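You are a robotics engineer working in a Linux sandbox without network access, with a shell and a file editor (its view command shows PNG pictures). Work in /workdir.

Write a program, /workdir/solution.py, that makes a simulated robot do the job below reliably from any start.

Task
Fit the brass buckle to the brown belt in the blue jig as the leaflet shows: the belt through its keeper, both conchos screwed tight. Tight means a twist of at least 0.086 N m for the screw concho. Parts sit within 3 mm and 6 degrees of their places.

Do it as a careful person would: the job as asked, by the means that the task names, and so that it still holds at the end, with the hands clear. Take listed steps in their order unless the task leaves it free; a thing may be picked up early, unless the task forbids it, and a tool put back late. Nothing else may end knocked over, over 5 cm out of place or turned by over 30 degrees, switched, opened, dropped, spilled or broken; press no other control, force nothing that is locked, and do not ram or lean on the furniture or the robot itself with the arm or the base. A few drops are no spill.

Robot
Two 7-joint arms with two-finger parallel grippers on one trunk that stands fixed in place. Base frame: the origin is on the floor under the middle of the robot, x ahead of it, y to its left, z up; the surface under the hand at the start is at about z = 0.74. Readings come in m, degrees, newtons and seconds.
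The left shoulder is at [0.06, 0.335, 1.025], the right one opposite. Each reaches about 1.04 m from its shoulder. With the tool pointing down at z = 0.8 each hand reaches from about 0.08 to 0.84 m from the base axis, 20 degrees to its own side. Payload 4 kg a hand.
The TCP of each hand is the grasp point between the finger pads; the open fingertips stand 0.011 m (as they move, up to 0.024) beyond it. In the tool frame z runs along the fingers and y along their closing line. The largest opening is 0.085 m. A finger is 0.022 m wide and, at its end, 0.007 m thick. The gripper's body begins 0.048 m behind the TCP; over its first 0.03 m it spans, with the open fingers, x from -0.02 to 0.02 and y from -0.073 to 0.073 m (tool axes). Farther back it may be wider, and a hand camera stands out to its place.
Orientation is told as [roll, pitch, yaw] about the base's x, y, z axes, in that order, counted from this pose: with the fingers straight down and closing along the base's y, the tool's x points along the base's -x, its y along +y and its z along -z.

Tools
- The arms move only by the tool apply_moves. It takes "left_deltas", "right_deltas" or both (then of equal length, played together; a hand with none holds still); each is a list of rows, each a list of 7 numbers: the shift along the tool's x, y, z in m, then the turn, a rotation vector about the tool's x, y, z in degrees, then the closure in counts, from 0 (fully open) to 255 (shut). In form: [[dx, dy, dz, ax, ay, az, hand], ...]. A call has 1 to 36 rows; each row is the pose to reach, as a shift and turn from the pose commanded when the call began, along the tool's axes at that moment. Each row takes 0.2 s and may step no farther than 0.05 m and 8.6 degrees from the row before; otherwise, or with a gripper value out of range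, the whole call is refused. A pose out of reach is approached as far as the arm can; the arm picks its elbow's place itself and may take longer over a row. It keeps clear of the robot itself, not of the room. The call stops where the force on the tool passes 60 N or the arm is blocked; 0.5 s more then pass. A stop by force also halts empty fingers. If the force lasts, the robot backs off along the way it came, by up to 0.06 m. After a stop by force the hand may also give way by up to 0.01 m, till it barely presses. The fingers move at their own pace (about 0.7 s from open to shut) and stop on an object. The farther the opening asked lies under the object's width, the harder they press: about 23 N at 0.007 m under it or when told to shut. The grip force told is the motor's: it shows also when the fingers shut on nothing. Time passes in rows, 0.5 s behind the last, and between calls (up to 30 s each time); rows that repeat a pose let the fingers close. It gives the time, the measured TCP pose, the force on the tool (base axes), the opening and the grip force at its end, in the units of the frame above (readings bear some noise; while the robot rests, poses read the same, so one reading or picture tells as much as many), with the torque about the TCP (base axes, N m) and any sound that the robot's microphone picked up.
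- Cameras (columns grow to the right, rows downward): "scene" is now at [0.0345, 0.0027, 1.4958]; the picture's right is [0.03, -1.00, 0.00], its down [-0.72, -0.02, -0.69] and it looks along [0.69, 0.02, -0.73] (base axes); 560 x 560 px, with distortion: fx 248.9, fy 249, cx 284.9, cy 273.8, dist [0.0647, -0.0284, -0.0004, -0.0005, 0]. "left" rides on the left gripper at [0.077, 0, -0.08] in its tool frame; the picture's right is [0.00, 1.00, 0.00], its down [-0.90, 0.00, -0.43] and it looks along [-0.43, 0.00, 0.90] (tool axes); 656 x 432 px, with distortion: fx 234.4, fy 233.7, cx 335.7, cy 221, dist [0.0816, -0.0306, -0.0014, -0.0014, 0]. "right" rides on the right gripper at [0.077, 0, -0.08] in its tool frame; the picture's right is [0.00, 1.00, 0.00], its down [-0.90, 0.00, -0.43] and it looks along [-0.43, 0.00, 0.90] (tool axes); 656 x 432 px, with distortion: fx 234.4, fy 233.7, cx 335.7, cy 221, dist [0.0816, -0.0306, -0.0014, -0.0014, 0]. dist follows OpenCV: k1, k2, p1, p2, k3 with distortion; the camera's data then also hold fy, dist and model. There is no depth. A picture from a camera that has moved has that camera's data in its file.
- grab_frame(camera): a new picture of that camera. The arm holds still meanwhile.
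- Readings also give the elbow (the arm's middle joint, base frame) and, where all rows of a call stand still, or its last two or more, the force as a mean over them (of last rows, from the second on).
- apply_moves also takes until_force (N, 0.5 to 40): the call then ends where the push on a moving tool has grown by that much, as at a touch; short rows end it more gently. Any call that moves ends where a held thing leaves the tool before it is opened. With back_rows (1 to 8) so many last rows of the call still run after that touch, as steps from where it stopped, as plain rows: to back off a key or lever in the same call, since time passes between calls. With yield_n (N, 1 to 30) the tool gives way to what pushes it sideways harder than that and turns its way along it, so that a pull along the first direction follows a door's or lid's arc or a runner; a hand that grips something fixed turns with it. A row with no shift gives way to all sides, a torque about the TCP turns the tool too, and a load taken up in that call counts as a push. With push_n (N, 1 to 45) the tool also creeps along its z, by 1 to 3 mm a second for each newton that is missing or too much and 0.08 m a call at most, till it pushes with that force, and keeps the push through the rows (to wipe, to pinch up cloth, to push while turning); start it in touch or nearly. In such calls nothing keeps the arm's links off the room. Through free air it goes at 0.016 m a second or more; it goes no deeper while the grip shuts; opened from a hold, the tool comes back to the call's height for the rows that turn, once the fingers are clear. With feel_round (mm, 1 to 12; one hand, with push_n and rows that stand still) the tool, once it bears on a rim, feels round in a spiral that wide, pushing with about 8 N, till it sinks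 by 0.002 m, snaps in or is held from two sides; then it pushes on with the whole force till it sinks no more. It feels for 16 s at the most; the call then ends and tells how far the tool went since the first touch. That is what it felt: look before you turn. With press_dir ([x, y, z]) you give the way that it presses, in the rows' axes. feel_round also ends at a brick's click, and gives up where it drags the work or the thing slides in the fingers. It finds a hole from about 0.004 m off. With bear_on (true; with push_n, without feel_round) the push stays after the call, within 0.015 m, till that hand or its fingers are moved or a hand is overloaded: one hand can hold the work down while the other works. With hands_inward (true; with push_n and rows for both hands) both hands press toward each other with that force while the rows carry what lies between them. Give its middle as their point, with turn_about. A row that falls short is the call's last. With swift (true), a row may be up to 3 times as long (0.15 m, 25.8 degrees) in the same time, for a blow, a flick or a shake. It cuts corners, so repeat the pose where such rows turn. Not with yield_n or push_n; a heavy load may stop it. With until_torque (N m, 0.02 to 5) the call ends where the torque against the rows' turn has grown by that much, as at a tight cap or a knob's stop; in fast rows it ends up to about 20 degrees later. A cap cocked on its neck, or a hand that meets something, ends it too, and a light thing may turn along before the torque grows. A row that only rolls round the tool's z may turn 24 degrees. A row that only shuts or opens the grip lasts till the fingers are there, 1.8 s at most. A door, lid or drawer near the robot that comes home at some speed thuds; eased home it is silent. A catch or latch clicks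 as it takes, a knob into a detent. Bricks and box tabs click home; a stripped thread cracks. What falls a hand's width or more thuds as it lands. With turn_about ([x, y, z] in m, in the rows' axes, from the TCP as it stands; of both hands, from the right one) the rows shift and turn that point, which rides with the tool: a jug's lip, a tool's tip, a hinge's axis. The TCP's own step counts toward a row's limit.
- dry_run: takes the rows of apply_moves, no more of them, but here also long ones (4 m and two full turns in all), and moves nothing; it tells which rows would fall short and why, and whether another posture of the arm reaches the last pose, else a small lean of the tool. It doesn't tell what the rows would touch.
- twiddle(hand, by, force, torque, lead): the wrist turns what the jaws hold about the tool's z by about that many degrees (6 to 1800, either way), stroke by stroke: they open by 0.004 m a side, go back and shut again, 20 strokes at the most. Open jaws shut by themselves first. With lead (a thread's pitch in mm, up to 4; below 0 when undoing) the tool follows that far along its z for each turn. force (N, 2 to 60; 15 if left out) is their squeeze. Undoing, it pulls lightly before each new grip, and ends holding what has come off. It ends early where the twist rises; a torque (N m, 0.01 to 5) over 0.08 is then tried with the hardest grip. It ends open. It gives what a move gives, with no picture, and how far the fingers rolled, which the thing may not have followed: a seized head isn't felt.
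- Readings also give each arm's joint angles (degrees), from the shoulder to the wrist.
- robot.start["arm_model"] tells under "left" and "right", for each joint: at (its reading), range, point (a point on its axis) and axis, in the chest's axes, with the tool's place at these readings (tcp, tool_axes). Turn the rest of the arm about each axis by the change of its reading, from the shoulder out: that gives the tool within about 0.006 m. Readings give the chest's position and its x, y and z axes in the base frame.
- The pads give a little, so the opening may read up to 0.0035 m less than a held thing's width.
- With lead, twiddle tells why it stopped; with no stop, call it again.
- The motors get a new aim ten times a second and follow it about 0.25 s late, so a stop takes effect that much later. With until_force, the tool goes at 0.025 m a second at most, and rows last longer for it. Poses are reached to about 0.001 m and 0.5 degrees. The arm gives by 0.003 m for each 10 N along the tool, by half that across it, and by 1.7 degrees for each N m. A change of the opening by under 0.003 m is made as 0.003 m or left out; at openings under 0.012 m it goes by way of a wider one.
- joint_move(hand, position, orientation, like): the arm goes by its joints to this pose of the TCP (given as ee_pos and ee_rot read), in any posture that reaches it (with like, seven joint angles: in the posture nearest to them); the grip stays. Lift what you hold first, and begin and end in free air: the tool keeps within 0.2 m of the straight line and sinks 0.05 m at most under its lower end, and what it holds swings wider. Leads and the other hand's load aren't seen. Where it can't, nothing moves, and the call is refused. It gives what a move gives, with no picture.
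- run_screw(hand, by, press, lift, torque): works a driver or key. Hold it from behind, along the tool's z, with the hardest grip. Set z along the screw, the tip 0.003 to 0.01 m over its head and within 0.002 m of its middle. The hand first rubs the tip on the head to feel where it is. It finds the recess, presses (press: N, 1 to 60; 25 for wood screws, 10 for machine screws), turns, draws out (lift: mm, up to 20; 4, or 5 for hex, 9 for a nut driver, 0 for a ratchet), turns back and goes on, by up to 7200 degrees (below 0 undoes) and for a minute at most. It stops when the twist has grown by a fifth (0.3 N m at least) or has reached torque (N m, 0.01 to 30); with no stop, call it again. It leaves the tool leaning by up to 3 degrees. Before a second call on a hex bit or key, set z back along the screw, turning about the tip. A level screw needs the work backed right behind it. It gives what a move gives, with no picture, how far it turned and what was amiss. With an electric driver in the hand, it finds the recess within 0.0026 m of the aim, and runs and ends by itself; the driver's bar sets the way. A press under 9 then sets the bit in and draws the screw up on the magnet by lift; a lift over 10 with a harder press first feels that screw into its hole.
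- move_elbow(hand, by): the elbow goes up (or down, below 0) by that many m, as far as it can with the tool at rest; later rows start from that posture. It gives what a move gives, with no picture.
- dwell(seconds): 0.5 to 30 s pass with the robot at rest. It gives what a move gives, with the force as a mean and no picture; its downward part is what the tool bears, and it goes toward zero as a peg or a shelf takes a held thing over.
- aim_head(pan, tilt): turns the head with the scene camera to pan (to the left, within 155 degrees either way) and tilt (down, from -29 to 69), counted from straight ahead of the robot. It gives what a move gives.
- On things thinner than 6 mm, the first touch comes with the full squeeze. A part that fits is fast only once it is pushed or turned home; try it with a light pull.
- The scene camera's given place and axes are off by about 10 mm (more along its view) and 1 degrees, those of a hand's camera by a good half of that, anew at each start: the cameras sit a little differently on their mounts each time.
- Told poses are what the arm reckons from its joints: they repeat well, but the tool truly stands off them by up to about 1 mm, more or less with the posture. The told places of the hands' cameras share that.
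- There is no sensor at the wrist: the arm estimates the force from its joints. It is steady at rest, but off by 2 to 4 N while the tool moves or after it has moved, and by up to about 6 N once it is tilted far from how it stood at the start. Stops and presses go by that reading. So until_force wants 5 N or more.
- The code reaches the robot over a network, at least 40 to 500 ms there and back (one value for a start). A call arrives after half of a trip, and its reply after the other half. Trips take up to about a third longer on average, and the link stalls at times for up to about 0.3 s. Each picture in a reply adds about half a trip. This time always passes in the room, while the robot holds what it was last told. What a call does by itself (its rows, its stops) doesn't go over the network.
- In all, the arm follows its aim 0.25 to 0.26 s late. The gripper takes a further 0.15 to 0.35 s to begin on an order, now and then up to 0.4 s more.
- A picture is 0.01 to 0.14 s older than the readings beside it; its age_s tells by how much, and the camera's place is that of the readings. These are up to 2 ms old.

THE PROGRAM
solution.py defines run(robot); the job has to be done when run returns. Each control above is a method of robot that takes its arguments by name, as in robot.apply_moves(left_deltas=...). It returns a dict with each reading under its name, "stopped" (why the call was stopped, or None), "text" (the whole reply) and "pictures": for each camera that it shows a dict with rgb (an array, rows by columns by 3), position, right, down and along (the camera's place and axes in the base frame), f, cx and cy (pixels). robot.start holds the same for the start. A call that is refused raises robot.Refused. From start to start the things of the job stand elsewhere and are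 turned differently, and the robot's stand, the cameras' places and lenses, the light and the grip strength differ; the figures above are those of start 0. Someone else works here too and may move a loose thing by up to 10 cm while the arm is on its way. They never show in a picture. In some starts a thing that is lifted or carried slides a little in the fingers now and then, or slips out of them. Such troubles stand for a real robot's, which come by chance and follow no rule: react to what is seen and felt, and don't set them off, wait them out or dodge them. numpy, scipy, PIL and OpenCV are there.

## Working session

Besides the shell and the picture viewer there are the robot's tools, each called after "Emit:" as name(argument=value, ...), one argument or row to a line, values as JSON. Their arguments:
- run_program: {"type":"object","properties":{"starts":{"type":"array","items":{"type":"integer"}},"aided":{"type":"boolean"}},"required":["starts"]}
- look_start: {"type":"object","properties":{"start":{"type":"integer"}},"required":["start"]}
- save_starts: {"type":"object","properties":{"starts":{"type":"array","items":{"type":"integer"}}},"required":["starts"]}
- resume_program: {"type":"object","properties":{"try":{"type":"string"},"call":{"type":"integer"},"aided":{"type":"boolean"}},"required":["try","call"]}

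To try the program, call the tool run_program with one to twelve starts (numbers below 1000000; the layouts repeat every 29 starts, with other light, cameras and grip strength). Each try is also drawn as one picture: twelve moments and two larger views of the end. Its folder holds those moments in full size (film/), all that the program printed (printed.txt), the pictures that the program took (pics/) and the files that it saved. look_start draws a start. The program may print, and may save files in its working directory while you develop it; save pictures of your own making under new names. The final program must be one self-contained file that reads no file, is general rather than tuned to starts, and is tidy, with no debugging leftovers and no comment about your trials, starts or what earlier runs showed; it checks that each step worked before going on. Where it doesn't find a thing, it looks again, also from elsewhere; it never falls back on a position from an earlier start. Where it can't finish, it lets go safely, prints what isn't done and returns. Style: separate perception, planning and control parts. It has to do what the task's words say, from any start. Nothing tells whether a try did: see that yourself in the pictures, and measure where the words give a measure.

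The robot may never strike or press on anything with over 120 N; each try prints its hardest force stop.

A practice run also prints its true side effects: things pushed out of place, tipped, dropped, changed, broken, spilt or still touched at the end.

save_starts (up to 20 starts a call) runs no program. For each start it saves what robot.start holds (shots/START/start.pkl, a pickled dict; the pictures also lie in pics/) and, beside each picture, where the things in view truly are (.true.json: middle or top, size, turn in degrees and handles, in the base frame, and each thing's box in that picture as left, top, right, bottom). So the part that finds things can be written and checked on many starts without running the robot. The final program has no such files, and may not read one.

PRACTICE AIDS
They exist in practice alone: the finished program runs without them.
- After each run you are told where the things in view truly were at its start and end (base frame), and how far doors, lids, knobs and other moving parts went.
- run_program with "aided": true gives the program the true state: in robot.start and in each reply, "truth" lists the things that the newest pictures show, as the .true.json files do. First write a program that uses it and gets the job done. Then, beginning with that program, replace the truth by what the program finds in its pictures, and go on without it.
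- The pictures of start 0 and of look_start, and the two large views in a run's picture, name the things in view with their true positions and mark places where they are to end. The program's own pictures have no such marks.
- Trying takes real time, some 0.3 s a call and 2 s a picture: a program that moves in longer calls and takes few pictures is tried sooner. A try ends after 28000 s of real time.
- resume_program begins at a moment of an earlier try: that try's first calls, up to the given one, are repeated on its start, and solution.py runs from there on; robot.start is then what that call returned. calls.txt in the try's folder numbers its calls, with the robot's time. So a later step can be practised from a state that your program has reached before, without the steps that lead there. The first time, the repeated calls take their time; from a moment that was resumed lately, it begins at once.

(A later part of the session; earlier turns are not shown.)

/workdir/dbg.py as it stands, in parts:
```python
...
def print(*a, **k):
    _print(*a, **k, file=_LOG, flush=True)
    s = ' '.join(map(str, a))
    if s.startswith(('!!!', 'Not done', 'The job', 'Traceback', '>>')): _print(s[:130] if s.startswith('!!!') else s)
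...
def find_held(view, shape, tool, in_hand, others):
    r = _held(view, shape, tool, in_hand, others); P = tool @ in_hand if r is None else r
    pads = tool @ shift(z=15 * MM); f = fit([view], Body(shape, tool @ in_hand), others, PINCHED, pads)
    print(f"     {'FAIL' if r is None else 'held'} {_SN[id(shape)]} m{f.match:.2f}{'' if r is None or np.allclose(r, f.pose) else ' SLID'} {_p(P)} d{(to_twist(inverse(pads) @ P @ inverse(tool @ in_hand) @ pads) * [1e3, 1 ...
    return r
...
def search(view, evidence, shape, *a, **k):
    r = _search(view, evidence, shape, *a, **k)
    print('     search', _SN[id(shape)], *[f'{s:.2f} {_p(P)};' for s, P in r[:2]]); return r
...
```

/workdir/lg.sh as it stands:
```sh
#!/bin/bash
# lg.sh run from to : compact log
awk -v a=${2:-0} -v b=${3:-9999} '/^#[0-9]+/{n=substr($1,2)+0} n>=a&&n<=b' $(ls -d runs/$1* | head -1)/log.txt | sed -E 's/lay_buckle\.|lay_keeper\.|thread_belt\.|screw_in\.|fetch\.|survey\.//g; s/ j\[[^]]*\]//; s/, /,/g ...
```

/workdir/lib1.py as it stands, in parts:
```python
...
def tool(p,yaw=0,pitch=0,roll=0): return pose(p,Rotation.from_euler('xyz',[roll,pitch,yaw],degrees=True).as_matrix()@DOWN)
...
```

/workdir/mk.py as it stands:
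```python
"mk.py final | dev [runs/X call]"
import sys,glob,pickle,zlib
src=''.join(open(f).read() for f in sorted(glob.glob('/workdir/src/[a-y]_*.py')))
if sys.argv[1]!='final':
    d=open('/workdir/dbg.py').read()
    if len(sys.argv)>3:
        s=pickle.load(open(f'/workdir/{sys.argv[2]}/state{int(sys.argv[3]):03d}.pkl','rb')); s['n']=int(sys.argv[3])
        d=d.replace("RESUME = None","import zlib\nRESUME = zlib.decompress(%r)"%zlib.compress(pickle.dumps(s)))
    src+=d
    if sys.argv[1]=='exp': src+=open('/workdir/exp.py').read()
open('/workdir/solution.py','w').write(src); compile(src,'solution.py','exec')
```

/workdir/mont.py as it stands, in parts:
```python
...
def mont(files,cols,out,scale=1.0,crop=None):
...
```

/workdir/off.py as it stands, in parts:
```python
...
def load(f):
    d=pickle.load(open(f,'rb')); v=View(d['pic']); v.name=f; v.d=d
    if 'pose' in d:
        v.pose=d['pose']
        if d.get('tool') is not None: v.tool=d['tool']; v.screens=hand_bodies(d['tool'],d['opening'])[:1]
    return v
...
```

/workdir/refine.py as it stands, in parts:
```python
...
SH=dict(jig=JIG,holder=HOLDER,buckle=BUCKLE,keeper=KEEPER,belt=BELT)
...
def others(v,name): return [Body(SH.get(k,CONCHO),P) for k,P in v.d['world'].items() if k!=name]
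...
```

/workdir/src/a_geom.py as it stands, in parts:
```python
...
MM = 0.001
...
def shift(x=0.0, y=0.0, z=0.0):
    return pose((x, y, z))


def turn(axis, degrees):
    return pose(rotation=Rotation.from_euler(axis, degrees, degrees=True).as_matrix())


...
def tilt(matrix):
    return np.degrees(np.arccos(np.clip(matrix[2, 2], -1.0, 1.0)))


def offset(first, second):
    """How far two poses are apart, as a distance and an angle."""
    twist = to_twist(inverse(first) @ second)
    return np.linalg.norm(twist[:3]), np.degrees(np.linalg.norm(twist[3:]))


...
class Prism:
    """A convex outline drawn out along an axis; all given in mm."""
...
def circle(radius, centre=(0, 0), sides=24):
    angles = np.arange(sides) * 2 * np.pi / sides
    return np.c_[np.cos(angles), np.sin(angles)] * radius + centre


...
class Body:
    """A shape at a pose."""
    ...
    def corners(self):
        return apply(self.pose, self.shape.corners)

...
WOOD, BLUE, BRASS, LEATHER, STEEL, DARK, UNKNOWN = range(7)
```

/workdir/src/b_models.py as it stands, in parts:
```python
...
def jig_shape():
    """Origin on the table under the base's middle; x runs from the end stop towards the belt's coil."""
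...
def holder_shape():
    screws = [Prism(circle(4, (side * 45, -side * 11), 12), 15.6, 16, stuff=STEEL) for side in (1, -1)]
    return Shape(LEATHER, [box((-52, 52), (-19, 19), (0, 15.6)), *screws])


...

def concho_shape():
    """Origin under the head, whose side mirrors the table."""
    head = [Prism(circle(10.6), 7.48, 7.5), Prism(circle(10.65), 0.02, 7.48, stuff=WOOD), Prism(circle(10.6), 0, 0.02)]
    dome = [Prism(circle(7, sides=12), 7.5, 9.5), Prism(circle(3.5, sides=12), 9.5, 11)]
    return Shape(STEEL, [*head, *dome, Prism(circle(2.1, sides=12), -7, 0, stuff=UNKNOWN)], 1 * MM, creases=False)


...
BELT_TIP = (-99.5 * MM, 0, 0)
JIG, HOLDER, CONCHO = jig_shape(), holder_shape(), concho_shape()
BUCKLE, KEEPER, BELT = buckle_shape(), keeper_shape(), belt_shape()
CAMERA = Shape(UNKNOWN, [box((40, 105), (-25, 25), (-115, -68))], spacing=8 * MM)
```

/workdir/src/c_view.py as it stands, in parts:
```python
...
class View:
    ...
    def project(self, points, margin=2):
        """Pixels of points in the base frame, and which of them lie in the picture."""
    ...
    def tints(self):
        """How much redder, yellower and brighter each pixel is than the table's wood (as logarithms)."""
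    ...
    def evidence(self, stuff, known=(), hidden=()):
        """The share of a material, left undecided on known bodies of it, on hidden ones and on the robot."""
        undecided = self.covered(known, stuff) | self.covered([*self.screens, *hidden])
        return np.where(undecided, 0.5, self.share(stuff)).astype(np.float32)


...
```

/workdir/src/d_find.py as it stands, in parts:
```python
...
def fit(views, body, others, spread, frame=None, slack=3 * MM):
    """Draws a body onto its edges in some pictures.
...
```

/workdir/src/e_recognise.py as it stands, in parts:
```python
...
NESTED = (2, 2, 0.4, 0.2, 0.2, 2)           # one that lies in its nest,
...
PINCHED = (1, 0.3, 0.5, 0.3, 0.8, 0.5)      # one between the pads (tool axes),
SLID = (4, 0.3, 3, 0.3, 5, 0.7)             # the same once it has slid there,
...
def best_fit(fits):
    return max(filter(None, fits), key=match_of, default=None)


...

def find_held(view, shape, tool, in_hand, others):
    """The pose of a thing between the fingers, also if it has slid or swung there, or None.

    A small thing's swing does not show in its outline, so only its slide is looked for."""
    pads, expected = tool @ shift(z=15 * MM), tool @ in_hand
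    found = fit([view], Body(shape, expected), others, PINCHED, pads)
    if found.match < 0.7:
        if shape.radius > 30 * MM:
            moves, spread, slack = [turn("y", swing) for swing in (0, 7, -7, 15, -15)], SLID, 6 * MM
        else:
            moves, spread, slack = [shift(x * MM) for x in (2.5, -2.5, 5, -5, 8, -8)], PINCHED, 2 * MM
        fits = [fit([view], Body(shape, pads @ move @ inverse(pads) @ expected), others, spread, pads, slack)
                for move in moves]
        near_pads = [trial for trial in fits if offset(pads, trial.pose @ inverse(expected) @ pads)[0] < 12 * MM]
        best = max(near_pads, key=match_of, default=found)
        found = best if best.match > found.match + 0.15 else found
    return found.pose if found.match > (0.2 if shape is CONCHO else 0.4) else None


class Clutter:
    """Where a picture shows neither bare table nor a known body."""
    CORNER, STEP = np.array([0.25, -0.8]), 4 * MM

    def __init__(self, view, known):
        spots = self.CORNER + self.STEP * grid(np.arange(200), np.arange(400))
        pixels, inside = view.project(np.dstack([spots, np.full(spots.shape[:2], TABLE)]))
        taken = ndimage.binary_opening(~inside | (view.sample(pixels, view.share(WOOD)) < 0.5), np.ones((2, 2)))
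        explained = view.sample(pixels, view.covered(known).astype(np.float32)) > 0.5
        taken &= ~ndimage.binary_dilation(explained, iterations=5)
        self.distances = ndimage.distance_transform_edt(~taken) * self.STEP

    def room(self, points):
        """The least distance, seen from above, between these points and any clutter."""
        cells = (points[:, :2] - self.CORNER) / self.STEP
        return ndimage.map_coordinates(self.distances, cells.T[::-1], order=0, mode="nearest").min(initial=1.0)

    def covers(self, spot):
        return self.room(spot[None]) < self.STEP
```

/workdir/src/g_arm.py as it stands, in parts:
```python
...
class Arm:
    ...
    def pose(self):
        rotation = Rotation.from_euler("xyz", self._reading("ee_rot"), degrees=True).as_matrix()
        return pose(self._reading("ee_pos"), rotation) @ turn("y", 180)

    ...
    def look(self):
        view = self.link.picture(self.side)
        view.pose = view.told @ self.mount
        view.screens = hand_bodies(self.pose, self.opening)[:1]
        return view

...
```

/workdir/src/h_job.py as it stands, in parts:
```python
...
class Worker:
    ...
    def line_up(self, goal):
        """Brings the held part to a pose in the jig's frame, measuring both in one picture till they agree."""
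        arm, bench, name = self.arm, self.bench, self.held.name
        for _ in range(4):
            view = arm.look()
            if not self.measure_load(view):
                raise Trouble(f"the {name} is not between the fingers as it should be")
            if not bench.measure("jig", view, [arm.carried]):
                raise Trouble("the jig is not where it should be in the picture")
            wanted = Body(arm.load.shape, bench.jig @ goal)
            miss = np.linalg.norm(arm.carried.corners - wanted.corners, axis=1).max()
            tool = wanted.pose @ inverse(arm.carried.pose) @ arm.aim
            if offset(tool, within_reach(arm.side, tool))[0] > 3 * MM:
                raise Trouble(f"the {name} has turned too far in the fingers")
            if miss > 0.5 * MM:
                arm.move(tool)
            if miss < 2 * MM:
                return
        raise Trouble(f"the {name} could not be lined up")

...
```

```bash
cd /workdir && export OMP_NUM_THREADS=1 && cp -r src old/src_033 && python3 - <<'E'
import re
p='src/e_recognise.py'; s=open(p).read()
a=s.index('def find_held'); b=s.index('class Clutter')
s=s[:a]+'''def find_held(view, shape, tool, in_hand, others):
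    """The pose of a thing between the fingers, also if it has slid, sunk or swung there, or None.

    A small thing's swing does not show in its outline, so only its slide is looked for."""
    shape = HELD_CONCHO if shape is CONCHO else shape
    pads, expected = tool @ shift(z=15 * MM), tool @ in_hand
    found = fit([view], Body(shape, expected), others, PINCHED, pads)
    if found.match < 0.7:
        if shape.radius > 30 * MM:
            guesses = [pads @ turn("y", swing) @ inverse(pads) @ expected for swing in (0, 7, -7, 15, -15)]
            guesses += [shift(z=-sunk * MM) @ expected for sunk in (8, 16, 24) if shape is BELT]
            spread, slack = SLID, 6 * MM
        else:
            guesses = [pose(slid * MM * tool[:3, 0]) @ expected for slid in (2.5, -2.5, 5, -5, 8, -8)]
            spread, slack = PINCHED, 2 * MM
        fits = [(guess, fit([view], Body(shape, guess), others, spread, pads, slack)) for guess in guesses]
        best = best_fit(trial for guess, trial in fits if offset(pads, trial.pose @ inverse(guess) @ pads)[0] < 12 * MM)
        found = best if best and best.match > found.match + 0.15 else found
    return found.pose if found.match > 0.4 else None


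'''+s[b:]
open(p,'w').write(s)
p='src/b_models.py'; s=open(p).read()
s=s.replace('''def concho_shape():
    """Origin under the head, whose side mirrors the table."""
    head = [Prism(circle(10.6), 7.48, 7.5), Prism(circle(10.65), 0.02, 7.48, stuff=WOOD), Prism(circle(10.6), 0, 0.02)]
''','''def concho_shape(mirrored):
    """Origin under the head, whose side takes on the look of what it mirrors."""
    head = [Prism(circle(10.6), 7.48, 7.5), Prism(circle(10.65), 0.02, 7.48, stuff=mirrored),
            Prism(circle(10.6), 0, 0.02)]
''')
s=s.replace('''JIG, HOLDER, CONCHO = jig_shape(), holder_shape(), concho_shape()
''','''JIG, HOLDER = jig_shape(), holder_shape()
CONCHO, HELD_CONCHO = concho_shape(WOOD), concho_shape(UNKNOWN)
''')
open(p,'w').write(s)
E
cat > t16.py <<'E'
from refine import *
import re
from multiprocessing import Pool
SH['concho']=CONCHO
def items(name):
    for d in sorted(glob.glob('runs/02[5-9]_*')+glob.glob('runs/03[0-3]_*')):
        L=open(d+'/log.txt').read().split('\n')
        for a,b in zip(L,L[1:]):
            m=re.search(r'(held|FAIL) '+name+r' m([\d.]+).* d\[',b)
            if 'LOOK' in a and m and float(m[2])<0.7: yield d,int(a.split()[0][1:]),name,b
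def one(a):
    d,n,name,b=a; v=load(f'{d}/v{n:03d}.pkl'); sh=SH[name]; oth=others(v,'x')
    P=find_held(v,sh,v.tool,v.d['load'],oth)
    if P is None: return f'{d[5:]} {n} None | {b[5:]}'
    B=Body(sh,P); m=fit([v],B,oth,NESTED).match
    return f'{d[5:]} {n} m{m:.2f} {(P[:3,3]*1e3).round(1)} foot {B.corners[:,2].min()*1e3:.0f} t{tilt(P):.1f} | {b[5:].split(" d[")[0][:28]} {b.split("|")[-1]}'
if __name__=='__main__':
    with Pool(2) as p: print('\n'.join(p.map(one,list(items(sys.argv[1])))))
E
python3 t16.py belt; python3 t16.py buckle
```

```text
031_start6 165 m0.64 [601.5  69.1 757.3] foot 757 t0.3 | held belt m0.64 [601.5, 69.1  true [0.602, 0.07] z0.758 h-120.0 t0
031_start7 102 m0.69 [563.5 -13.7 756.2] foot 756 t0.4 | held belt m0.69 [563.5, -13.  true [0.563, -0.014] z0.757 h-81.0 t0
031_start8 104 m0.64 [549.5  74.3 757. ] foot 757 t0.1 | held belt m0.63 [549.5, 74.3  true [0.549, 0.074] z0.758 h-78.0 t0
032_start31 96 m0.65 [ 564.3 -249.2  756.9] foot 757 t0.3 | held belt m0.65 [564.3, -249  true [0.565, -0.248] z0.758 h-111.0 t0
032_start32 88 m0.90 [ 705.8 -155.4  780.3] foot 768 t7.2 | held belt m0.65 SLID [705.8,  true [0.705, -0.152] z0.768 h-90.0 t7
032_start33 97 m0.58 [ 545.6 -123.7  757. ] foot 757 t0.3 | held belt m0.59 [545.6, -123  true [0.546, -0.123] z0.757 h-123.0 t0
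033_start40 114 m0.84 [ 619.8 -145.5  738.2] foot 738 t0.5 | held belt m0.47 [619.7, -145  true [0.62, -0.146] z0.74 h-87.0 t0
033_start40 116 m0.84 [ 703.6 -204.5  765.9] foot 766 t0.4 | FAIL belt m0.06 [703.9, -205  true [0.704, -0.204] z0.766 h-90.0 t0
033_start40 119 m0.88 [ 703.7 -203.9  783.2] foot 783 t0.4 | FAIL belt m0.10 [703.9, -204  true [0.704, -0.204] z0.784 h-90.0 t0
033_start40 138 m0.66 [540.3  41.7 756.8] foot 757 t0.3 | held belt m0.66 [540.3, 41.7  true [0.54, 0.042] z0.758 h-60.0 t0
033_start40 163 m0.83 [605.7 -57.1 739.5] foot 739 t0.7 | held belt m0.47 [606.0, -58.  true [0.606, -0.057] z0.741 h-71.0 t1
033_start40 165 m0.82 [ 703.4 -203.2  774.7] foot 772 t1.8 | FAIL belt m0.34 [703.7, -204  true [0.704, -0.202] z0.772 h-90.0 t2
033_start40 168 m0.86 [ 703.8 -203.1  792.9] foot 790 t1.7 | FAIL belt m0.32 [704.2, -204  true [0.704, -0.202] z0.791 h-90.0 t2
033_start40 187 m0.61 [539.6  41.7 756.6] foot 756 t0.3 | held belt m0.61 [539.6, 41.7  true [0.54, 0.042] z0.757 h-60.0 t0
032_start30 39 m0.63 [510.8 247.7 757.7] foot 757 t0.6 | held buckle m0.63 [510.8, 24  true [0.511, 0.247] z0.758 h137.0 t0
032_start31 41 m0.71 [703.7 -46.8 769. ] foot 769 t0.5 | held buckle m0.68 [703.9, -4  true [0.704, -0.048] z0.769 h-90.0 t0
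032_start34 37 m0.70 [640.8 260.8 756.9] foot 754 t2.3 | held buckle m0.69 [640.8, 26  true [0.642, 0.261] z0.754 h-13.0 t2
033_start36 45 m0.69 [555.6 232.3 758.2] foot 758 t0.4 | held buckle m0.69 [555.6, 23  true [0.556, 0.232] z0.758 h146.0 t0
033_start40 49 None | FAIL buckle m0.39 [580.4, 130.8, 758.3] h85.4 t0.1 d[0.0, 0.0, 0.0] | true [0.578, 0.129] z0.74 h86.0 t0
033_start40 64 m0.66 [577.  128.5 757.9] foot 757 t0.5 | held buckle m0.65 [577.0, 12  true [0.578, 0.128] z0.757 h86.0 t0
033_start40 66 m0.69 [705.7   2.8 780.6] foot 780 t0.7 | held buckle m0.67 [705.7, 2.  true [0.706, 0.004] z0.781 h-90.0 t1
033_start40 71 m0.64 [704.4   1.3 759.5] foot 759 t0.2 | held buckle m0.63 [704.5, 1.  true [0.705, 0.002] z0.76 h-90.0 t0
```

```bash
cd /workdir && sed -i 's/        for _ in range(4):\n            view = arm.look()/X/' src/h_job.py && python3 - <<'E'
p='src/h_job.py'; s=open(p).read()
assert s.count("for _ in range(4):\n            view = arm.look()")==1
s=s.replace("for _ in range(4):\n            view = arm.look()","for _ in range(5):\n            view = arm.look()")
open(p,'w').write(s)
p='dbg.py'; s=open(p).read()
s=s.replace("f = fit([view], Body(shape, tool @ in_hand), others, PINCHED, pads)","f = fit([view], Body(HELD_CONCHO if shape is CONCHO else shape, tool @ in_hand), others, PINCHED, pads)")
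open(p,'w').write(s)
E
python3 mk.py dev
```

```text
(no output)
```

Emit:
run_program(
  starts=[41,42,43,44,45,46,47,48],
  aided=true,
)

```text
start 41: the program ran to its end; ended at 7035 s after 3697 calls; force stops 0; side effects: none; picture: runs/034_start41/film.png
truly, at the start (base frame, m): brass buckle middle [0.685, 0.352, 0.744], turned 61.0 degrees; belt keeper middle [0.771, 0.191, 0.747], turned -144.0 degrees; drilled belt strap middle [0.526, 0.019, 0.773], turned -67.0 degrees; screw concho middle [0.705, -0.164, 0.758], turned -90.0 degrees; screw concho middle [0.705, -0.216, 0.758], turned -90.0 degrees; thumb nut middle [0.605, 0.6, 0.747], turned -90.0 degrees
truly, at the end (base frame, m): brass buckle middle [0.705, 0.102, 0.765], turned -89.0 degrees; belt keeper middle [0.705, 0.012, 0.769], turned 90.0 degrees; drilled belt strap middle [0.705, 0.02, 0.797], turned -89.0 degrees; screw concho middle [0.54, 0.07, 0.751], turned -29.0 degrees; screw concho middle [0.705, 0.048, 0.77], turned 17.0 degrees; thumb nut middle [0.605, 0.525, 0.747], turned -90.0 degrees; thumb nut middle [0.605, 0.6, 0.747], turned -90.0 degrees; stop pin middle [0.68, 0.595, 0.761], turned -90.0 degrees; drive punch middle [0.77, 0.545, 0.782], turned -90.0 degrees; drive punch middle [0.77, 0.581, 0.782], turned -90.0 degrees; drive punch middle [0.77, 0.509, 0.782], turned -90.0 degrees; drive punch middle [0.77, 0.617, 0.782], turned -90.0 degrees; drive punch middle [0.77, 0.473, 0.782], turned -90.0 degrees
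truly, parts that move: brass buckle prong turns from 0 (shut) to 75 (open) degrees: -0 at the start, -0 to -0 on the way, -0 at the end
 fell short
!!! TROUBLE at 2868: the left arm fell short
!!! TROUBLE at 2870: the left arm fell short
!!! TROUBLE at 2876: the left arm fell short
!!! TROUBLE at 2878: the left arm fell short
!!! TROUBLE at 2939: the first concho was not found
!!! TROUBLE at 2955: the left arm fell short
!!! TROUBLE at 3001: the right arm fell short
!!! TROUBLE at 3016: the left arm fell short
!!! TROUBLE at 3020: the left arm fell short
!!! TROUBLE at 3022: the left arm fell short
!!! TROUBLE at 3024: the left arm fell short
!!! TROUBLE at 3026: the left arm fell short
!!! TROUBLE at 3034: the left arm fell short
!!! TROUBLE at 3036: the left arm fell short
!!! TROUBLE at 3113: the first concho was not found
!!! TROUBLE at 3129: the left arm fell short
!!! TROUBLE at 3165: the right arm fell short
!!! TROUBLE at 3180: the left arm fell short
!!! TROUBLE at 3184: the left arm fell short
!!! TROUBLE at 3186: the left arm fell short
!!! TROUBLE at 3188: the left arm fell short
!!! TROUBLE at 3190: the left arm fell short
!!! TROUBLE at 3245: the first concho was not found
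!!! TROUBLE at 3261: the left arm fell short
!!! TROUBLE at 3305: the right arm fell short
!!! TROUBLE at 3315: the right arm fell short
!!! TROUBLE at 3317: the right arm fell short
!!! TROUBLE at 3328: the left arm fell short
!!! TROUBLE at 3332: the left arm fell short
!!! TROUBLE at 3334: the left arm fell short
!!! TROUBLE at 3336: the left arm fell short
!!! TROUBLE at 3393: the first concho was not found
!!! TROUBLE at 3409: the left arm fell short
!!! TROUBLE at 3432: the left arm fell short
!!! TROUBLE at 3455: the right arm fell short
!!! TROUBLE at 3465: the right arm fell short
!!! TROUBLE at 3467: the right arm fell short
!!! TROUBLE at 3469: the right arm fell short
!!! TROUBLE at 3473: the right arm fell short
!!! TROUBLE at 3475: the right arm fell short
!!! TROUBLE at 3482: the left arm fell short
!!! TROUBLE at 3484: the left arm fell short
!!! TROUBLE at 3486: the left arm fell short
!!! TROUBLE at 3488: the left arm fell short
!!! TROUBLE at 3496: the left arm fell short
!!! TROUBLE at 3498: the left arm fell short
!!! TROUBLE at 3504: the left arm fell short
!!! TROUBLE at 3506: the left arm fell short
!!! TROUBLE at 3575: the first concho was not found
!!! TROUBLE at 3591: the left arm fell short
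!!! TROUBLE at 3629: the right arm fell short
!!! TROUBLE at 3644: the left arm fell short
!!! TROUBLE at 3693: the first concho was not found
Not done: the first concho is not screwed tight.

start 42: the program ran to its end; ended at 644 s after 196 calls; force stops 0; side effects: none; picture: runs/034_start42/film.png
truly, at the start (base frame, m): brass buckle middle [0.632, 0.353, 0.744], turned -14.0 degrees; belt keeper middle [0.744, 0.378, 0.747], turned -11.0 degrees; drilled belt strap middle [0.515, 0.06, 0.773], turned -100.0 degrees; screw concho middle [0.705, -0.114, 0.758], turned -90.0 degrees; screw concho middle [0.705, -0.166, 0.758], turned -90.0 degrees; brass buckle prong middle [0.589, 0.363, 0.751], turned to -0.0 degrees (shut 0.0, open 75.0); thumb nut middle [0.605, 0.575, 0.747], turned -90.0 degrees; drive punch middle [0.77, 0.523, 0.782], turned -90.0 degrees; drive punch middle [0.77, 0.559, 0.782], turned -90.0 degrees; thumb nut middle [0.605, 0.65, 0.747], turned -90.0 degrees; drive punch middle [0.77, 0.595, 0.782], turned -90.0 degrees; stop pin middle [0.68, 0.645, 0.761], turned -90.0 degrees
truly, at the end (base frame, m): brass buckle middle [0.705, 0.152, 0.765], turned -90.0 degrees; belt keeper middle [0.705, 0.062, 0.769], turned -90.0 degrees; drilled belt strap middle [0.706, 0.07, 0.797], turned -90.0 degrees; screw concho middle [0.705, 0.142, 0.77], turned 1.0 degrees; screw concho middle [0.705, 0.098, 0.77], turned 18.0 degrees; thumb nut middle [0.605, 0.575, 0.747], turned -90.0 degrees; thumb nut middle [0.605, 0.65, 0.747], turned -90.0 degrees; stop pin middle [0.68, 0.645, 0.761], turned -90.0 degrees; drive punch middle [0.77, 0.559, 0.782], turned -90.0 degrees; drive punch middle [0.77, 0.595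, 0.782], turned -90.0 degrees; drive punch middle [0.77, 0.523, 0.782], turned -90.0 degrees; drive punch middle [0.77, 0.631, 0.782], turned -90.0 degrees; drive punch middle [0.77, 0.667, 0.782], turned -90.0 degrees
truly, parts that move: brass buckle prong turns from 0 (shut) to 75 (open) degrees: -0 at the start, -0 to -0 on the way, -0 at the end
The job is done.

start 43: the program ran to its end; ended at 800 s after 340 calls; force stops 0; side effects: none; picture: runs/034_start43/film.png
truly, at the start (base frame, m): brass buckle middle [0.51, 0.078, 0.744], turned -25.0 degrees; belt keeper middle [0.615, 0.189, 0.747], turned 64.0 degrees; drilled belt strap middle [0.551, -0.211, 0.773], turned -102.0 degrees; screw concho middle [0.655, -0.264, 0.758], turned -90.0 degrees; screw concho middle [0.655, -0.316, 0.758], turned -90.0 degrees; brass buckle prong middle [0.47, 0.097, 0.751], turned to -0.0 degrees (shut 0.0, open 75.0); buckle leaflet middle [0.889, 0.065, 0.873], turned -101.0 degrees; drive punch middle [0.72, 0.373, 0.782], turned -90.0 degrees; thumb nut middle [0.555, 0.425, 0.747], turned -90.0 degrees; drive punch middle [0.72, 0.409, 0.782], turned -90.0 degrees
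truly, at the end (base frame, m): brass buckle middle [0.51, 0.078, 0.744], turned -25.0 degrees; belt keeper middle [0.615, 0.189, 0.747], turned 64.0 degrees; drilled belt strap middle [0.551, -0.211, 0.773], turned -102.0 degrees; screw concho middle [0.655, -0.264, 0.758], turned -90.0 degrees; screw concho middle [0.655, -0.316, 0.758], turned -90.0 degrees; thumb nut middle [0.555, 0.5, 0.747], turned -90.0 degrees; thumb nut middle [0.555, 0.425, 0.747], turned -90.0 degrees; stop pin middle [0.63, 0.495, 0.761], turned -90.0 degrees; drive punch middle [0.72, 0.517, 0.782], turned -90.0 degrees; drive punch middle [0.72, 0.481, 0.782], turned -90.0 degrees; drive punch middle [0.72, 0.445, 0.782], turned -90.0 degrees; drive punch middle [0.72, 0.409, 0.782], turned -90.0 degrees; drive punch middle [0.72, 0.373, 0.782], turned -90.0 degrees
truly, parts that move: brass buckle prong turns from 0 (shut) to 75 (open) degrees: -0 at the start, -0 to -0 on the way, -0 at the end
!!! TROUBLE at 16: the right camera could not be measured against the jig
!!! TROUBLE at 30: the right camera could not be measured against the jig
!!! TROUBLE at 44: the right camera could not be measured against the jig
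!!! TROUBLE at 58: the right camera could not be measured against the jig
!!! TROUBLE at 72: the right camera could not be measured against the jig
!!! TROUBLE at 86: the right camera could not be measured against the jig
!!! TROUBLE at 100: the right camera could not be measured against the jig
!!! TROUBLE at 114: the right camera could not be measured against the jig
!!! TROUBLE at 128: the right camera could not be measured against the jig
!!! TROUBLE at 142: the right camera could not be measured against the jig
!!! TROUBLE at 156: the right camera could not be measured against the jig
!!! TROUBLE at 170: the right camera could not be measured against the jig
!!! TROUBLE at 184: the right camera could not be measured against the jig
!!! TROUBLE at 198: the right camera could not be measured against the jig
!!! TROUBLE at 212: the right camera could not be measured against the jig
!!! TROUBLE at 226: the right camera could not be measured against the jig
!!! TROUBLE at 240: the right camera could not be measured against the jig
!!! TROUBLE at 254: the right camera could not be measured against the jig
!!! TROUBLE at 268: the right camera could not be measured against the jig
!!! TROUBLE at 282: the right camera could not be measured against the jig
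!!! TROUBLE at 296: the right camera could not be measured against the jig
!!! TROUBLE at 310: the right camera could not be measured against the jig
!!! TROUBLE at 324: the right camera could not be measured against the jig
!!! TROUBLE at 338: the right camera could not be measured against the jig
Not done: the buckle is not in its place.
Not done: the keeper is not in its place.
Not done: the belt is not in its place.
Not done: the first concho is not screwed tight.
Not done: the second concho is not screwed tight.

start 44: the program ran to its end; ended at 1050 s after 373 calls; force stops 0; side effects: none; picture: runs/034_start44/film.png
truly, at the start (base frame, m): brass buckle middle [0.628, 0.256, 0.744], turned -1.0 degrees; belt keeper middle [0.668, 0.001, 0.747], turned -2.0 degrees; drilled belt strap middle [0.56, 0.018, 0.773], turned -84.0 degrees; screw concho middle [0.755, -0.164, 0.758], turned -90.0 degrees; screw concho middle [0.755, -0.216, 0.758], turned -90.0 degrees; brass buckle prong middle [0.584, 0.257, 0.751], turned to -0.0 degrees (shut 0.0, open 75.0)
truly, at the end (base frame, m): brass buckle middle [0.755, 0.102, 0.765], turned -90.0 degrees; belt keeper middle [0.755, 0.012, 0.769], turned -90.0 degrees; drilled belt strap middle [0.755, 0.02, 0.797], turned -89.0 degrees; screw concho middle [0.755, 0.092, 0.77], turned -51.0 degrees; screw concho middle [0.755, 0.048, 0.77], turned -120.0 degrees; thumb nut middle [0.655, 0.525, 0.747], turned -90.0 degrees; thumb nut middle [0.655, 0.6, 0.747], turned -90.0 degrees; stop pin middle [0.73, 0.595, 0.761], turned -90.0 degrees
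truly, parts that move: brass buckle prong turns from 0 (shut) to 75 (open) degrees: -0 at the start, -0 to -0 on the way, -0 at the end
!!! TROUBLE at 88: stopped in row 11 (right hand): the held thing left the tool; the commanded pose is now the measured one
!!! TROUBLE at 182: stopped in row 12 (right hand): the held thing left the tool; the commanded pose is now the measured one
!!! TROUBLE at 248: stopped in row 15 (right hand): the held thing left the tool; the commanded pose is now the measured one
!!! TROUBLE at 265: the second concho is no longer where it was seen
The job is done.

start 45: the program ran to its end; ended at 668 s after 199 calls; force stops 0; side effects: none; picture: runs/034_start45/film.png
truly, at the start (base frame, m): brass buckle middle [0.668, 0.402, 0.744], turned 62.0 degrees; belt keeper middle [0.737, 0.253, 0.747], turned 3.0 degrees; drilled belt strap middle [0.588, 0.023, 0.773], turned -112.0 degrees; screw concho middle [0.705, -0.164, 0.758], turned -90.0 degrees; screw concho middle [0.705, -0.216, 0.758], turned -90.0 degrees; brass buckle prong middle [0.648, 0.362, 0.751], turned to -0.0 degrees (shut 0.0, open 75.0); thumb nut middle [0.605, 0.525, 0.747], turned -90.0 degrees; drive punch middle [0.77, 0.473, 0.782], turned -90.0 degrees
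truly, at the end (base frame, m): brass buckle middle [0.705, 0.102, 0.765], turned -89.0 degrees; belt keeper middle [0.705, 0.012, 0.769], turned -90.0 degrees; drilled belt strap middle [0.705, 0.02, 0.797], turned -89.0 degrees; screw concho middle [0.705, 0.092, 0.77], turned 31.0 degrees; screw concho middle [0.705, 0.048, 0.77], turned 26.0 degrees; thumb nut middle [0.605, 0.525, 0.747], turned -90.0 degrees; thumb nut middle [0.605, 0.6, 0.747], turned -90.0 degrees
truly, parts that move: brass buckle prong turns from 0 (shut) to 75 (open) degrees: -0 at the start, -0 to -0 on the way, -0 at the end
The job is done.

start 46: the program ran to its end; ended at 614 s after 190 calls; force stops 0; side effects: none; picture: runs/034_start46/film.png
truly, at the start (base frame, m): brass buckle middle [0.56, 0.117, 0.744], turned 130.0 degrees; belt keeper middle [0.636, 0.286, 0.747], turned -98.0 degrees; drilled belt strap middle [0.558, -0.137, 0.773], turned -98.0 degrees; screw concho middle [0.705, -0.214, 0.758], turned -90.0 degrees; screw concho middle [0.705, -0.266, 0.758], turned -90.0 degrees; brass buckle prong middle [0.588, 0.083, 0.751], turned to -0.0 degrees (shut 0.0, open 75.0)
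truly, at the end (base frame, m): brass buckle middle [0.705, 0.052, 0.765], turned -90.0 degrees; belt keeper middle [0.705, -0.038, 0.769], turned 91.0 degrees; drilled belt strap middle [0.704, -0.03, 0.797], turned -90.0 degrees; screw concho middle [0.705, 0.042, 0.77], turned 18.0 degrees; screw concho middle [0.705, -0.002, 0.77], turned 26.0 degrees; thumb nut middle [0.605, 0.55, 0.747], turned -90.0 degrees; thumb nut middle [0.605, 0.475, 0.747], turned -90.0 degrees; stop pin middle [0.68, 0.545, 0.761], turned -90.0 degrees; drive punch middle [0.77, 0.567, 0.782], turned -90.0 degrees; drive punch middle [0.77, 0.531, 0.782], turned -90.0 degrees; drive punch middle [0.77, 0.495, 0.782], turned -90.0 degrees; drive punch middle [0.77, 0.459, 0.782], turned -90.0 degrees; drive punch middle [0.77, 0.423, 0.782], turned -90.0 degrees
truly, parts that move: brass buckle prong turns from 0 (shut) to 75 (open) degrees: -0 at the start, -0 to -0 on the way, -0 at the end
The job is done.

start 47: the program ran to its end; ended at 6117 s after 2514 calls; force stops 0; side effects: none; picture: runs/034_start47/film.png
truly, at the start (base frame, m): brass buckle middle [0.655, 0.195, 0.744], turned 122.0 degrees; belt keeper middle [0.644, 0.064, 0.747], turned 139.0 degrees; drilled belt strap middle [0.563, -0.091, 0.773], turned -96.0 degrees; screw concho middle [0.755, -0.264, 0.758], turned -90.0 degrees; screw concho middle [0.755, -0.316, 0.758], turned -90.0 degrees; brass buckle prong middle [0.679, 0.157, 0.751], turned to -0.0 degrees (shut 0.0, open 75.0); thumb nut middle [0.655, 0.425, 0.747], turned -90.0 degrees; drive punch middle [0.82, 0.373, 0.782], turned -90.0 degrees
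truly, at the end (base frame, m): brass buckle middle [0.755, 0.002, 0.765], turned -90.0 degrees; belt keeper middle [0.755, -0.088, 0.769], turned -90.0 degrees; drilled belt strap middle [0.755, -0.08, 0.797], turned -90.0 degrees; screw concho middle [0.563, 0.034, 0.751], turned 50.0 degrees; screw concho middle [0.755, -0.052, 0.77], turned 26.0 degrees; thumb nut middle [0.655, 0.5, 0.747], turned -90.0 degrees; thumb nut middle [0.655, 0.425, 0.747], turned -90.0 degrees
truly, parts that move: brass buckle prong turns from 0 (shut) to 75 (open) degrees: -0 at the start, -0 to -0 on the way, -0 at the end
TROUBLE at 1955: the right arm fell short
!!! TROUBLE at 1963: the right arm fell short
!!! TROUBLE at 1965: the right arm fell short
!!! TROUBLE at 1971: the right arm fell short
!!! TROUBLE at 1973: the right arm fell short
!!! TROUBLE at 1996: the left arm fell short
!!! TROUBLE at 2035: the first concho is no longer where it was seen
!!! TROUBLE at 2044: the right arm fell short
!!! TROUBLE at 2048: the right arm fell short
!!! TROUBLE at 2050: the right arm fell short
!!! TROUBLE at 2052: the right arm fell short
!!! TROUBLE at 2061: the first concho is no longer where it was seen
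!!! TROUBLE at 2064: the right arm fell short
!!! TROUBLE at 2066: the right arm fell short
!!! TROUBLE at 2068: the right arm fell short
!!! TROUBLE at 2070: the right arm fell short
!!! TROUBLE at 2072: the right arm fell short
!!! TROUBLE at 2074: the right arm fell short
!!! TROUBLE at 2078: the right arm fell short
!!! TROUBLE at 2080: the right arm fell short
!!! TROUBLE at 2082: the right arm fell short
!!! TROUBLE at 2086: the right arm fell short
!!! TROUBLE at 2088: the right arm fell short
!!! TROUBLE at 2111: the left arm fell short
!!! TROUBLE at 2153: the first concho is no longer where it was seen
!!! TROUBLE at 2162: the right arm fell short
!!! TROUBLE at 2164: the right arm fell short
!!! TROUBLE at 2170: the right arm fell short
!!! TROUBLE at 2174: the right arm fell short
!!! TROUBLE at 2176: the right arm fell short
!!! TROUBLE at 2178: the right arm fell short
!!! TROUBLE at 2180: the right arm fell short
!!! TROUBLE at 2203: the left arm fell short
!!! TROUBLE at 2243: the first concho is no longer where it was seen
!!! TROUBLE at 2252: the right arm fell short
!!! TROUBLE at 2277: the left arm fell short
!!! TROUBLE at 2317: the first concho is no longer where it was seen
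!!! TROUBLE at 2326: the right arm fell short
!!! TROUBLE at 2328: the right arm fell short
!!! TROUBLE at 2334: the right arm fell short
!!! TROUBLE at 2336: the right arm fell short
!!! TROUBLE at 2359: the left arm fell short
!!! TROUBLE at 2394: the right arm fell short
!!! TROUBLE at 2411: the first concho is no longer where it was seen
!!! TROUBLE at 2420: the right arm fell short
!!! TROUBLE at 2428: the right arm fell short
!!! TROUBLE at 2436: the right arm fell short
!!! TROUBLE at 2438: the right arm fell short
!!! TROUBLE at 2461: the left arm fell short
!!! TROUBLE at 2509: the first concho is no longer where it was seen
Not done: the first concho is not screwed tight.

start 48: the program ran to its end; ended at 593 s after 197 calls; force stops 0; side effects: none; picture: runs/034_start48/film.png
truly, at the start (base frame, m): brass buckle middle [0.69, 0.305, 0.744], turned 77.0 degrees; belt keeper middle [0.569, 0.106, 0.747], turned -12.0 degrees; drilled belt strap middle [0.602, -0.082, 0.773], turned -97.0 degrees; screw concho middle [0.755, -0.214, 0.758], turned -90.0 degrees; screw concho middle [0.755, -0.266, 0.758], turned -90.0 degrees; brass buckle prong middle [0.68, 0.262, 0.751], turned to -0.0 degrees (shut 0.0, open 75.0); thumb nut middle [0.655, 0.475, 0.747], turned -90.0 degrees
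truly, at the end (base frame, m): brass buckle middle [0.755, 0.052, 0.765], turned -90.0 degrees; belt keeper middle [0.755, -0.037, 0.769], turned 90.0 degrees; drilled belt strap middle [0.755, -0.031, 0.797], turned -90.0 degrees; thumb nut middle [0.655, 0.55, 0.747], turned -90.0 degrees; thumb nut middle [0.655, 0.475, 0.747], turned -90.0 degrees
truly, parts that move: brass buckle prong turns from 0 (shut) to 75 (open) degrees: -0 at the start, -0 to -0 on the way, -0 at the end
The job is done.
```

```bash
cd /workdir; W=200 ./lg.sh 034_start43 1 32 | head -70; head -45 runs/034_start43/log.txt | grep -E "fit|FAIL|mount|search" | cut -c1-160
```

```text
#1 8s l overview.park.travel [407.4,534.0,1000.0] [0.1,-0.1,-157.0] F[-0.5,-1.8,1.2] o85.3/0
#2 9s l overview.park.travel [400.1,559.9,1000.4] [0.0,-0.1,-145.0] F[0.0,-0.4,0.7] o85.3/0
#3 17s r overview.park.travel [404.5,-543.3,1000.9] [0.2,-0.1,156.9] F[1.0,1.3,0.3] o85.3/0
#4 19s r overview.park.travel [400.4,-559.6,999.9] [0.2,-0.1,145.2] F[1.2,0.1,-0.1] o85.3/0
#5 20s r overview [400.4,-559.6,1000.0] [0.2,-0.1,145.2] F[1.2,0.1,-0.1] o85.3/0
     search jig 0.78 [631.8,-25.8,740.0] h89.3 t0.0;
#7 25s r calibrate.view_of.travel [554.5,-67.6,872.7] [-0.2,20.3,-152.1] F[0.0,0.5,-0.4] o85.3/0
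     search jig
#9 29s r calibrate.view_of.travel [628.9,-113.9,871.4] [0.0,20.0,-91.9] F[-0.1,0.7,2.0] o85.3/0
     search jig
#11 33s r calibrate.view_of.travel [665.3,-88.5,872.1] [0.1,19.9,-37.4] F[-1.6,1.7,0.8] o85.3/0
     search jig
#13 40s r calibrate.view_of.travel [556.2,20.4,871.8] [0.1,20.2,148.3] F[-0.5,0.2,2.5] o85.3/0
     search jig
#15 44s r calibrate.view_of.travel [598.0,36.3,871.7] [0.1,19.8,93.0] F[0.8,0.7,0.1] o85.3/0
     search jig
!!! TROUBLE at 16: the right camera could not be measured against the jig
the right camera could not be measured against the jig
=== STEP after call 16: recover
#17 47s r recover.free_hand.rise.move [593.8,32.4,901.6] [0.1,19.8,93.0] F[-0.1,1.5,0.5] o85.3/0
=== STEP after call 17: survey
#18 52s r overview.park.travel [400.1,-559.7,1001.1] [0.0,0.1,145.0] F[1.3,2.2,1.6] o85.3/0
#19 53s r overview [400.2,-559.7,1001.1] [0.0,0.1,144.9] F[1.2,2.1,1.6] o85.3/0
     search jig 0.78 [631.8,-25.9,740.0] h89.3 t0.0;
#21 57s r calibrate.view_of.travel [553.3,-67.6,871.2] [0.1,20.1,-151.9] F[-1.1,0.7,0.5] o85.3/0
     search jig
#23 61s r calibrate.view_of.travel [628.6,-114.3,870.9] [-0.3,19.8,-92.2] F[-1.4,2.2,0.3] o85.3/0
     search jig
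#25 65s r calibrate.view_of.travel [665.1,-89.3,871.8] [0.0,20.0,-37.1] F[0.3,0.7,2.6] o85.3/0
     search jig
#27 73s r calibrate.view_of.travel [556.6,20.9,871.2] [0.1,20.1,148.2] F[0.0,0.9,1.2] o85.3/0
     search jig
#29 77s r calibrate.view_of.travel [597.8,37.3,871.2] [0.1,19.9,93.1] F[0.6,-0.1,-0.2] o85.3/0
     search jig
!!! TROUBLE at 30: the right camera could not be measured against the jig
the right camera could not be measured against the jig
=== STEP after call 30: recover
#31 79s r recover.free_hand.rise.move [593.2,32.6,902.2] [0.1,19.8,93.1] F[1.6,0.1,0.7] o85.3/0
=== STEP after call 31: survey
#32 84s r overview.park.travel [399.1,-560.0,1000.0] [-0.2,0.0,145.0] F[0.2,0.5,0.2] o85.3/0
     search jig 0.78 [631.8, -25.8, 740.0] h89.3 t0.0;
     search jig
     search jig
     search jig
     search jig
     search jig
     search jig 0.78 [631.8, -25.9, 740.0] h89.3 t0.0;
     search jig
     search jig
     search jig
     search jig
```

```bash
cd /workdir && for s in 41 47; do echo == $s; grep -E "TROUBLE|STEP|tumbled|plan |again" runs/034_start$s/log.txt | grep -v "fell short" | awk '/belt/{f=1} f' | sed -n 4,42p | cut -c1-190; done
```

```text
== 41
     again [525.8, 19.4, 739.4] h-66.4 t0.2 | true [0.526, 0.019] z0.74 h-67.0 t0
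=== STEP after call 112: review
=== STEP after call 115: move_on first concho
     plan first concho FINAL[r f0 p18 r-0 w22/40 c0.2 d0 [704.6, -163.7, 756.1] h0.2 t0.0][r f30 p18 r-0 w22/40 c0.2 d0 [704.6, 93.1, 770.8] h30.1 t0.1] 0s
     again [705.2, -163.6, 756.3] h0.3 t0.2 | true [0.705, -0.164] z0.749 h-90.0 t0
!!! TROUBLE at 123: stopped in row 12 (right hand): the held thing left the tool; the commanded pose is now the measured one
=== STEP after call 123: recover
=== STEP after call 126: hunt first concho
     tumbled concho [648.4, -70.8, 751.6] h-151.5 t173.2 | true [0.648, -0.072] z0.74 h-143.0 t180
=== STEP after call 137: move_on first concho
     plan first concho STAGE[l f178 p-27 r0 w22/40 c0.8 d0 [648.6, -70.7, 751.0] h178.5 t180.0][l f-120 p63 r0 w22/40 c2.2 d0 [541.0, 71.7, 750.7] h31.1 t90.0] 9s
     again [648.2, -71.8, 751.0] h178.5 t180.0 | true [0.648, -0.072] z0.74 h-143.0 t180
=== STEP after call 150: hunt first concho
     tumbled concho None
     tumbled concho None
     tumbled concho None
     tumbled concho None
     tumbled concho None
     tumbled concho None
     tumbled concho None
     tumbled concho None
     tumbled concho None
     tumbled concho None
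     tumbled concho None
     tumbled concho None
     tumbled concho None
!!! TROUBLE at 290: the first concho was not found
=== STEP after call 290: recover
=== STEP after call 291: hunt first concho
     tumbled concho None
     tumbled concho None
     tumbled concho None
     tumbled concho None
     tumbled concho None
     tumbled concho None
     tumbled concho None
     tumbled concho None
     tumbled concho None
     tumbled concho None
== 47
     again [564.0, -92.3, 738.8] h-96.0 t0.1 | true [0.563, -0.091] z0.74 h-96.0 t0
=== STEP after call 127: review
=== STEP after call 130: move_on first concho
     plan first concho FINAL[r f0 p14 r-0 w22/40 c0.1 d0 [755.8, -265.6, 756.1] h0.2 t0.0][r f30 p14 r0 w22/40 c0.3 d0 [756.5, -8.6, 771.1] h30.0 t0.1] 0s
     again [756.2, -265.6, 756.6] h0.1 t0.4 | true [0.755, -0.264] z0.749 h-90.0 t0
!!! TROUBLE at 138: stopped in row 5 (right hand): the held thing left the tool; the commanded pose is now the measured one
=== STEP after call 138: recover
=== STEP after call 141: hunt first concho
     tumbled concho [750.9, -263.5, 764.9] h67.9 t18.1 | true [0.751, -0.262] z0.756 h-83.0 t0
=== STEP after call 152: review
=== STEP after call 154: move_on first concho
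     plan first concho STAGE[r f68 p9 r0 w22/40 c0.2 d0 [750.9, -263.5, 764.9] h67.9 t18.1][r f30 p-10 r0 w22/40 c0.1 d0 [539.0, 9.4, 746.9] h30.0 t37.0] 8s
     again [751.0, -264.9, 764.0] h67.8 t18.1 | true [0.751, -0.262] z0.756 h-83.0 t0
!!! TROUBLE at 162: stopped in row 15 (right hand): the held thing left the tool; the commanded pose is now the measured one
=== STEP after call 162: recover
=== STEP after call 165: hunt first concho
     tumbled concho [683.1, -57.3, 751.1] h-110.1 t178.9 | true [0.682, -0.056] z0.74 h-59.0 t180
=== STEP after call 176: review
=== STEP after call 178: move_on first concho
     plan first concho STAGE[r f-80 p-27 r0 w22/34 c0.7 d0 [683.1, -57.2, 751.0] h99.9 t180.0][r f-60 p63 r0 w22/40 c3.4 d0 [539.0, 11.7, 750.7] h-60.0 t90.0] 10s
     again [682.8, -56.2, 751.0] h99.9 t180.0 | true [0.682, -0.056] z0.74 h-59.0 t180
=== STEP after call 189: hunt first concho
     tumbled concho [534.0, 5.0, 750.3] h71.0 t58.9 | true [0.534, 0.009] z0.738 h-150.0 t90
=== STEP after call 200: move_on first concho
     plan first concho STAGE[r f71 p-14 r0 w22/40 c0.2 d0 [534.0, 5.0, 750.3] h71.0 t58.9][r f30 p8 r0 w22/40 c0.1 d0 [539.0, 9.4, 746.9] h30.0 t37.0] 16s
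     again [533.9, 2.2, 750.3] h71.0 t58.9 | true [0.534, 0.009] z0.738 h-150.0 t90
=== STEP after call 212: hunt first concho
     tumbled concho [539.9, 12.1, 749.5] h50.3 t56.5 | true [0.541, 0.015] z0.736 h178.0 t90
=== STEP after call 223: move_on first concho
     plan first concho STAGE[r f50 p-12 r0 w22/40 c0.1 d0 [539.9, 12.1, 749.5] h-129.7 t56.5][r f30 p8 r0 w22/40 c0.1 d0 [539.0, 9.4, 746.9] h-150.0 t37.0] 8s
     again [537.9, 7.7, 749.5] h-129.7 t56.5 | true [0.541, 0.015] z0.736 h178.0 t90
=== STEP after call 234: hunt first concho
     tumbled concho None
     tumbled concho None
     tumbled concho None
     tumbled concho None
     tumbled concho None
     tumbled concho None
     tumbled concho None
```

```bash
cd /workdir && export OMP_NUM_THREADS=1 && cat > t17.py <<'E'
from refine import *
ims=[]
for n in (8,10):
    v=load(f'runs/034_start43/v{n:03d}.pkl')
    ims.append(v.rgb.astype(np.uint8)[:,:,::-1]); ims.append(cv2.cvtColor((v.evidence(BLUE)*255).astype(np.uint8),cv2.COLOR_GRAY2BGR))
    logs=np.log(v.rgb+8); t=np.dstack([logs[...,0]-logs[...,1],logs[...,1]-logs[...,2],logs[...,1]])
    for name,p in dict(jig=(0.655,-0.05+0.10,0.753),jig2=(0.69,-0.05,0.753),wood=(0.55,0.0,0.74),wood2=(0.72,0.05,0.74)).items():
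        q=v.project(np.array(p))[0].astype(int); print(n,name,q,v.rgb[q[1],q[0]],t[q[1],q[0]].round(2),v.tints[q[1],q[0]].round(2))
mont(ims,2,'v/m.png')
E
python3 t17.py
```

```text
8 jig [271  84] [83. 80. 89.] [ 0.03 -0.1   4.48] [-0.15 -0.22 -0.77]
8 jig2 [389 104] [77. 74. 83.] [ 0.04 -0.1   4.41] [-0.14 -0.22 -0.85]
8 wood [273 215] [176. 134.  96.] [0.26 0.31 4.96] [ 0.07  0.18 -0.3 ]
8 wood2 [306  22] [201. 154. 113.] [0.25 0.29 5.09] [ 0.07  0.16 -0.16]
10 jig [360  57] [92. 88. 99.] [ 0.04 -0.11  4.56] [-0.15 -0.24 -0.65]
10 jig2 [400 175] [71. 67. 74.] [ 0.05 -0.09  4.32] [-0.14 -0.23 -0.9 ]
10 wood [248 127] [200. 154. 113.] [0.25 0.29 5.09] [ 0.06  0.15 -0.13]
10 wood2 [430  62] [196. 151. 111.] [0.25 0.29 5.07] [ 0.06  0.15 -0.15]
```

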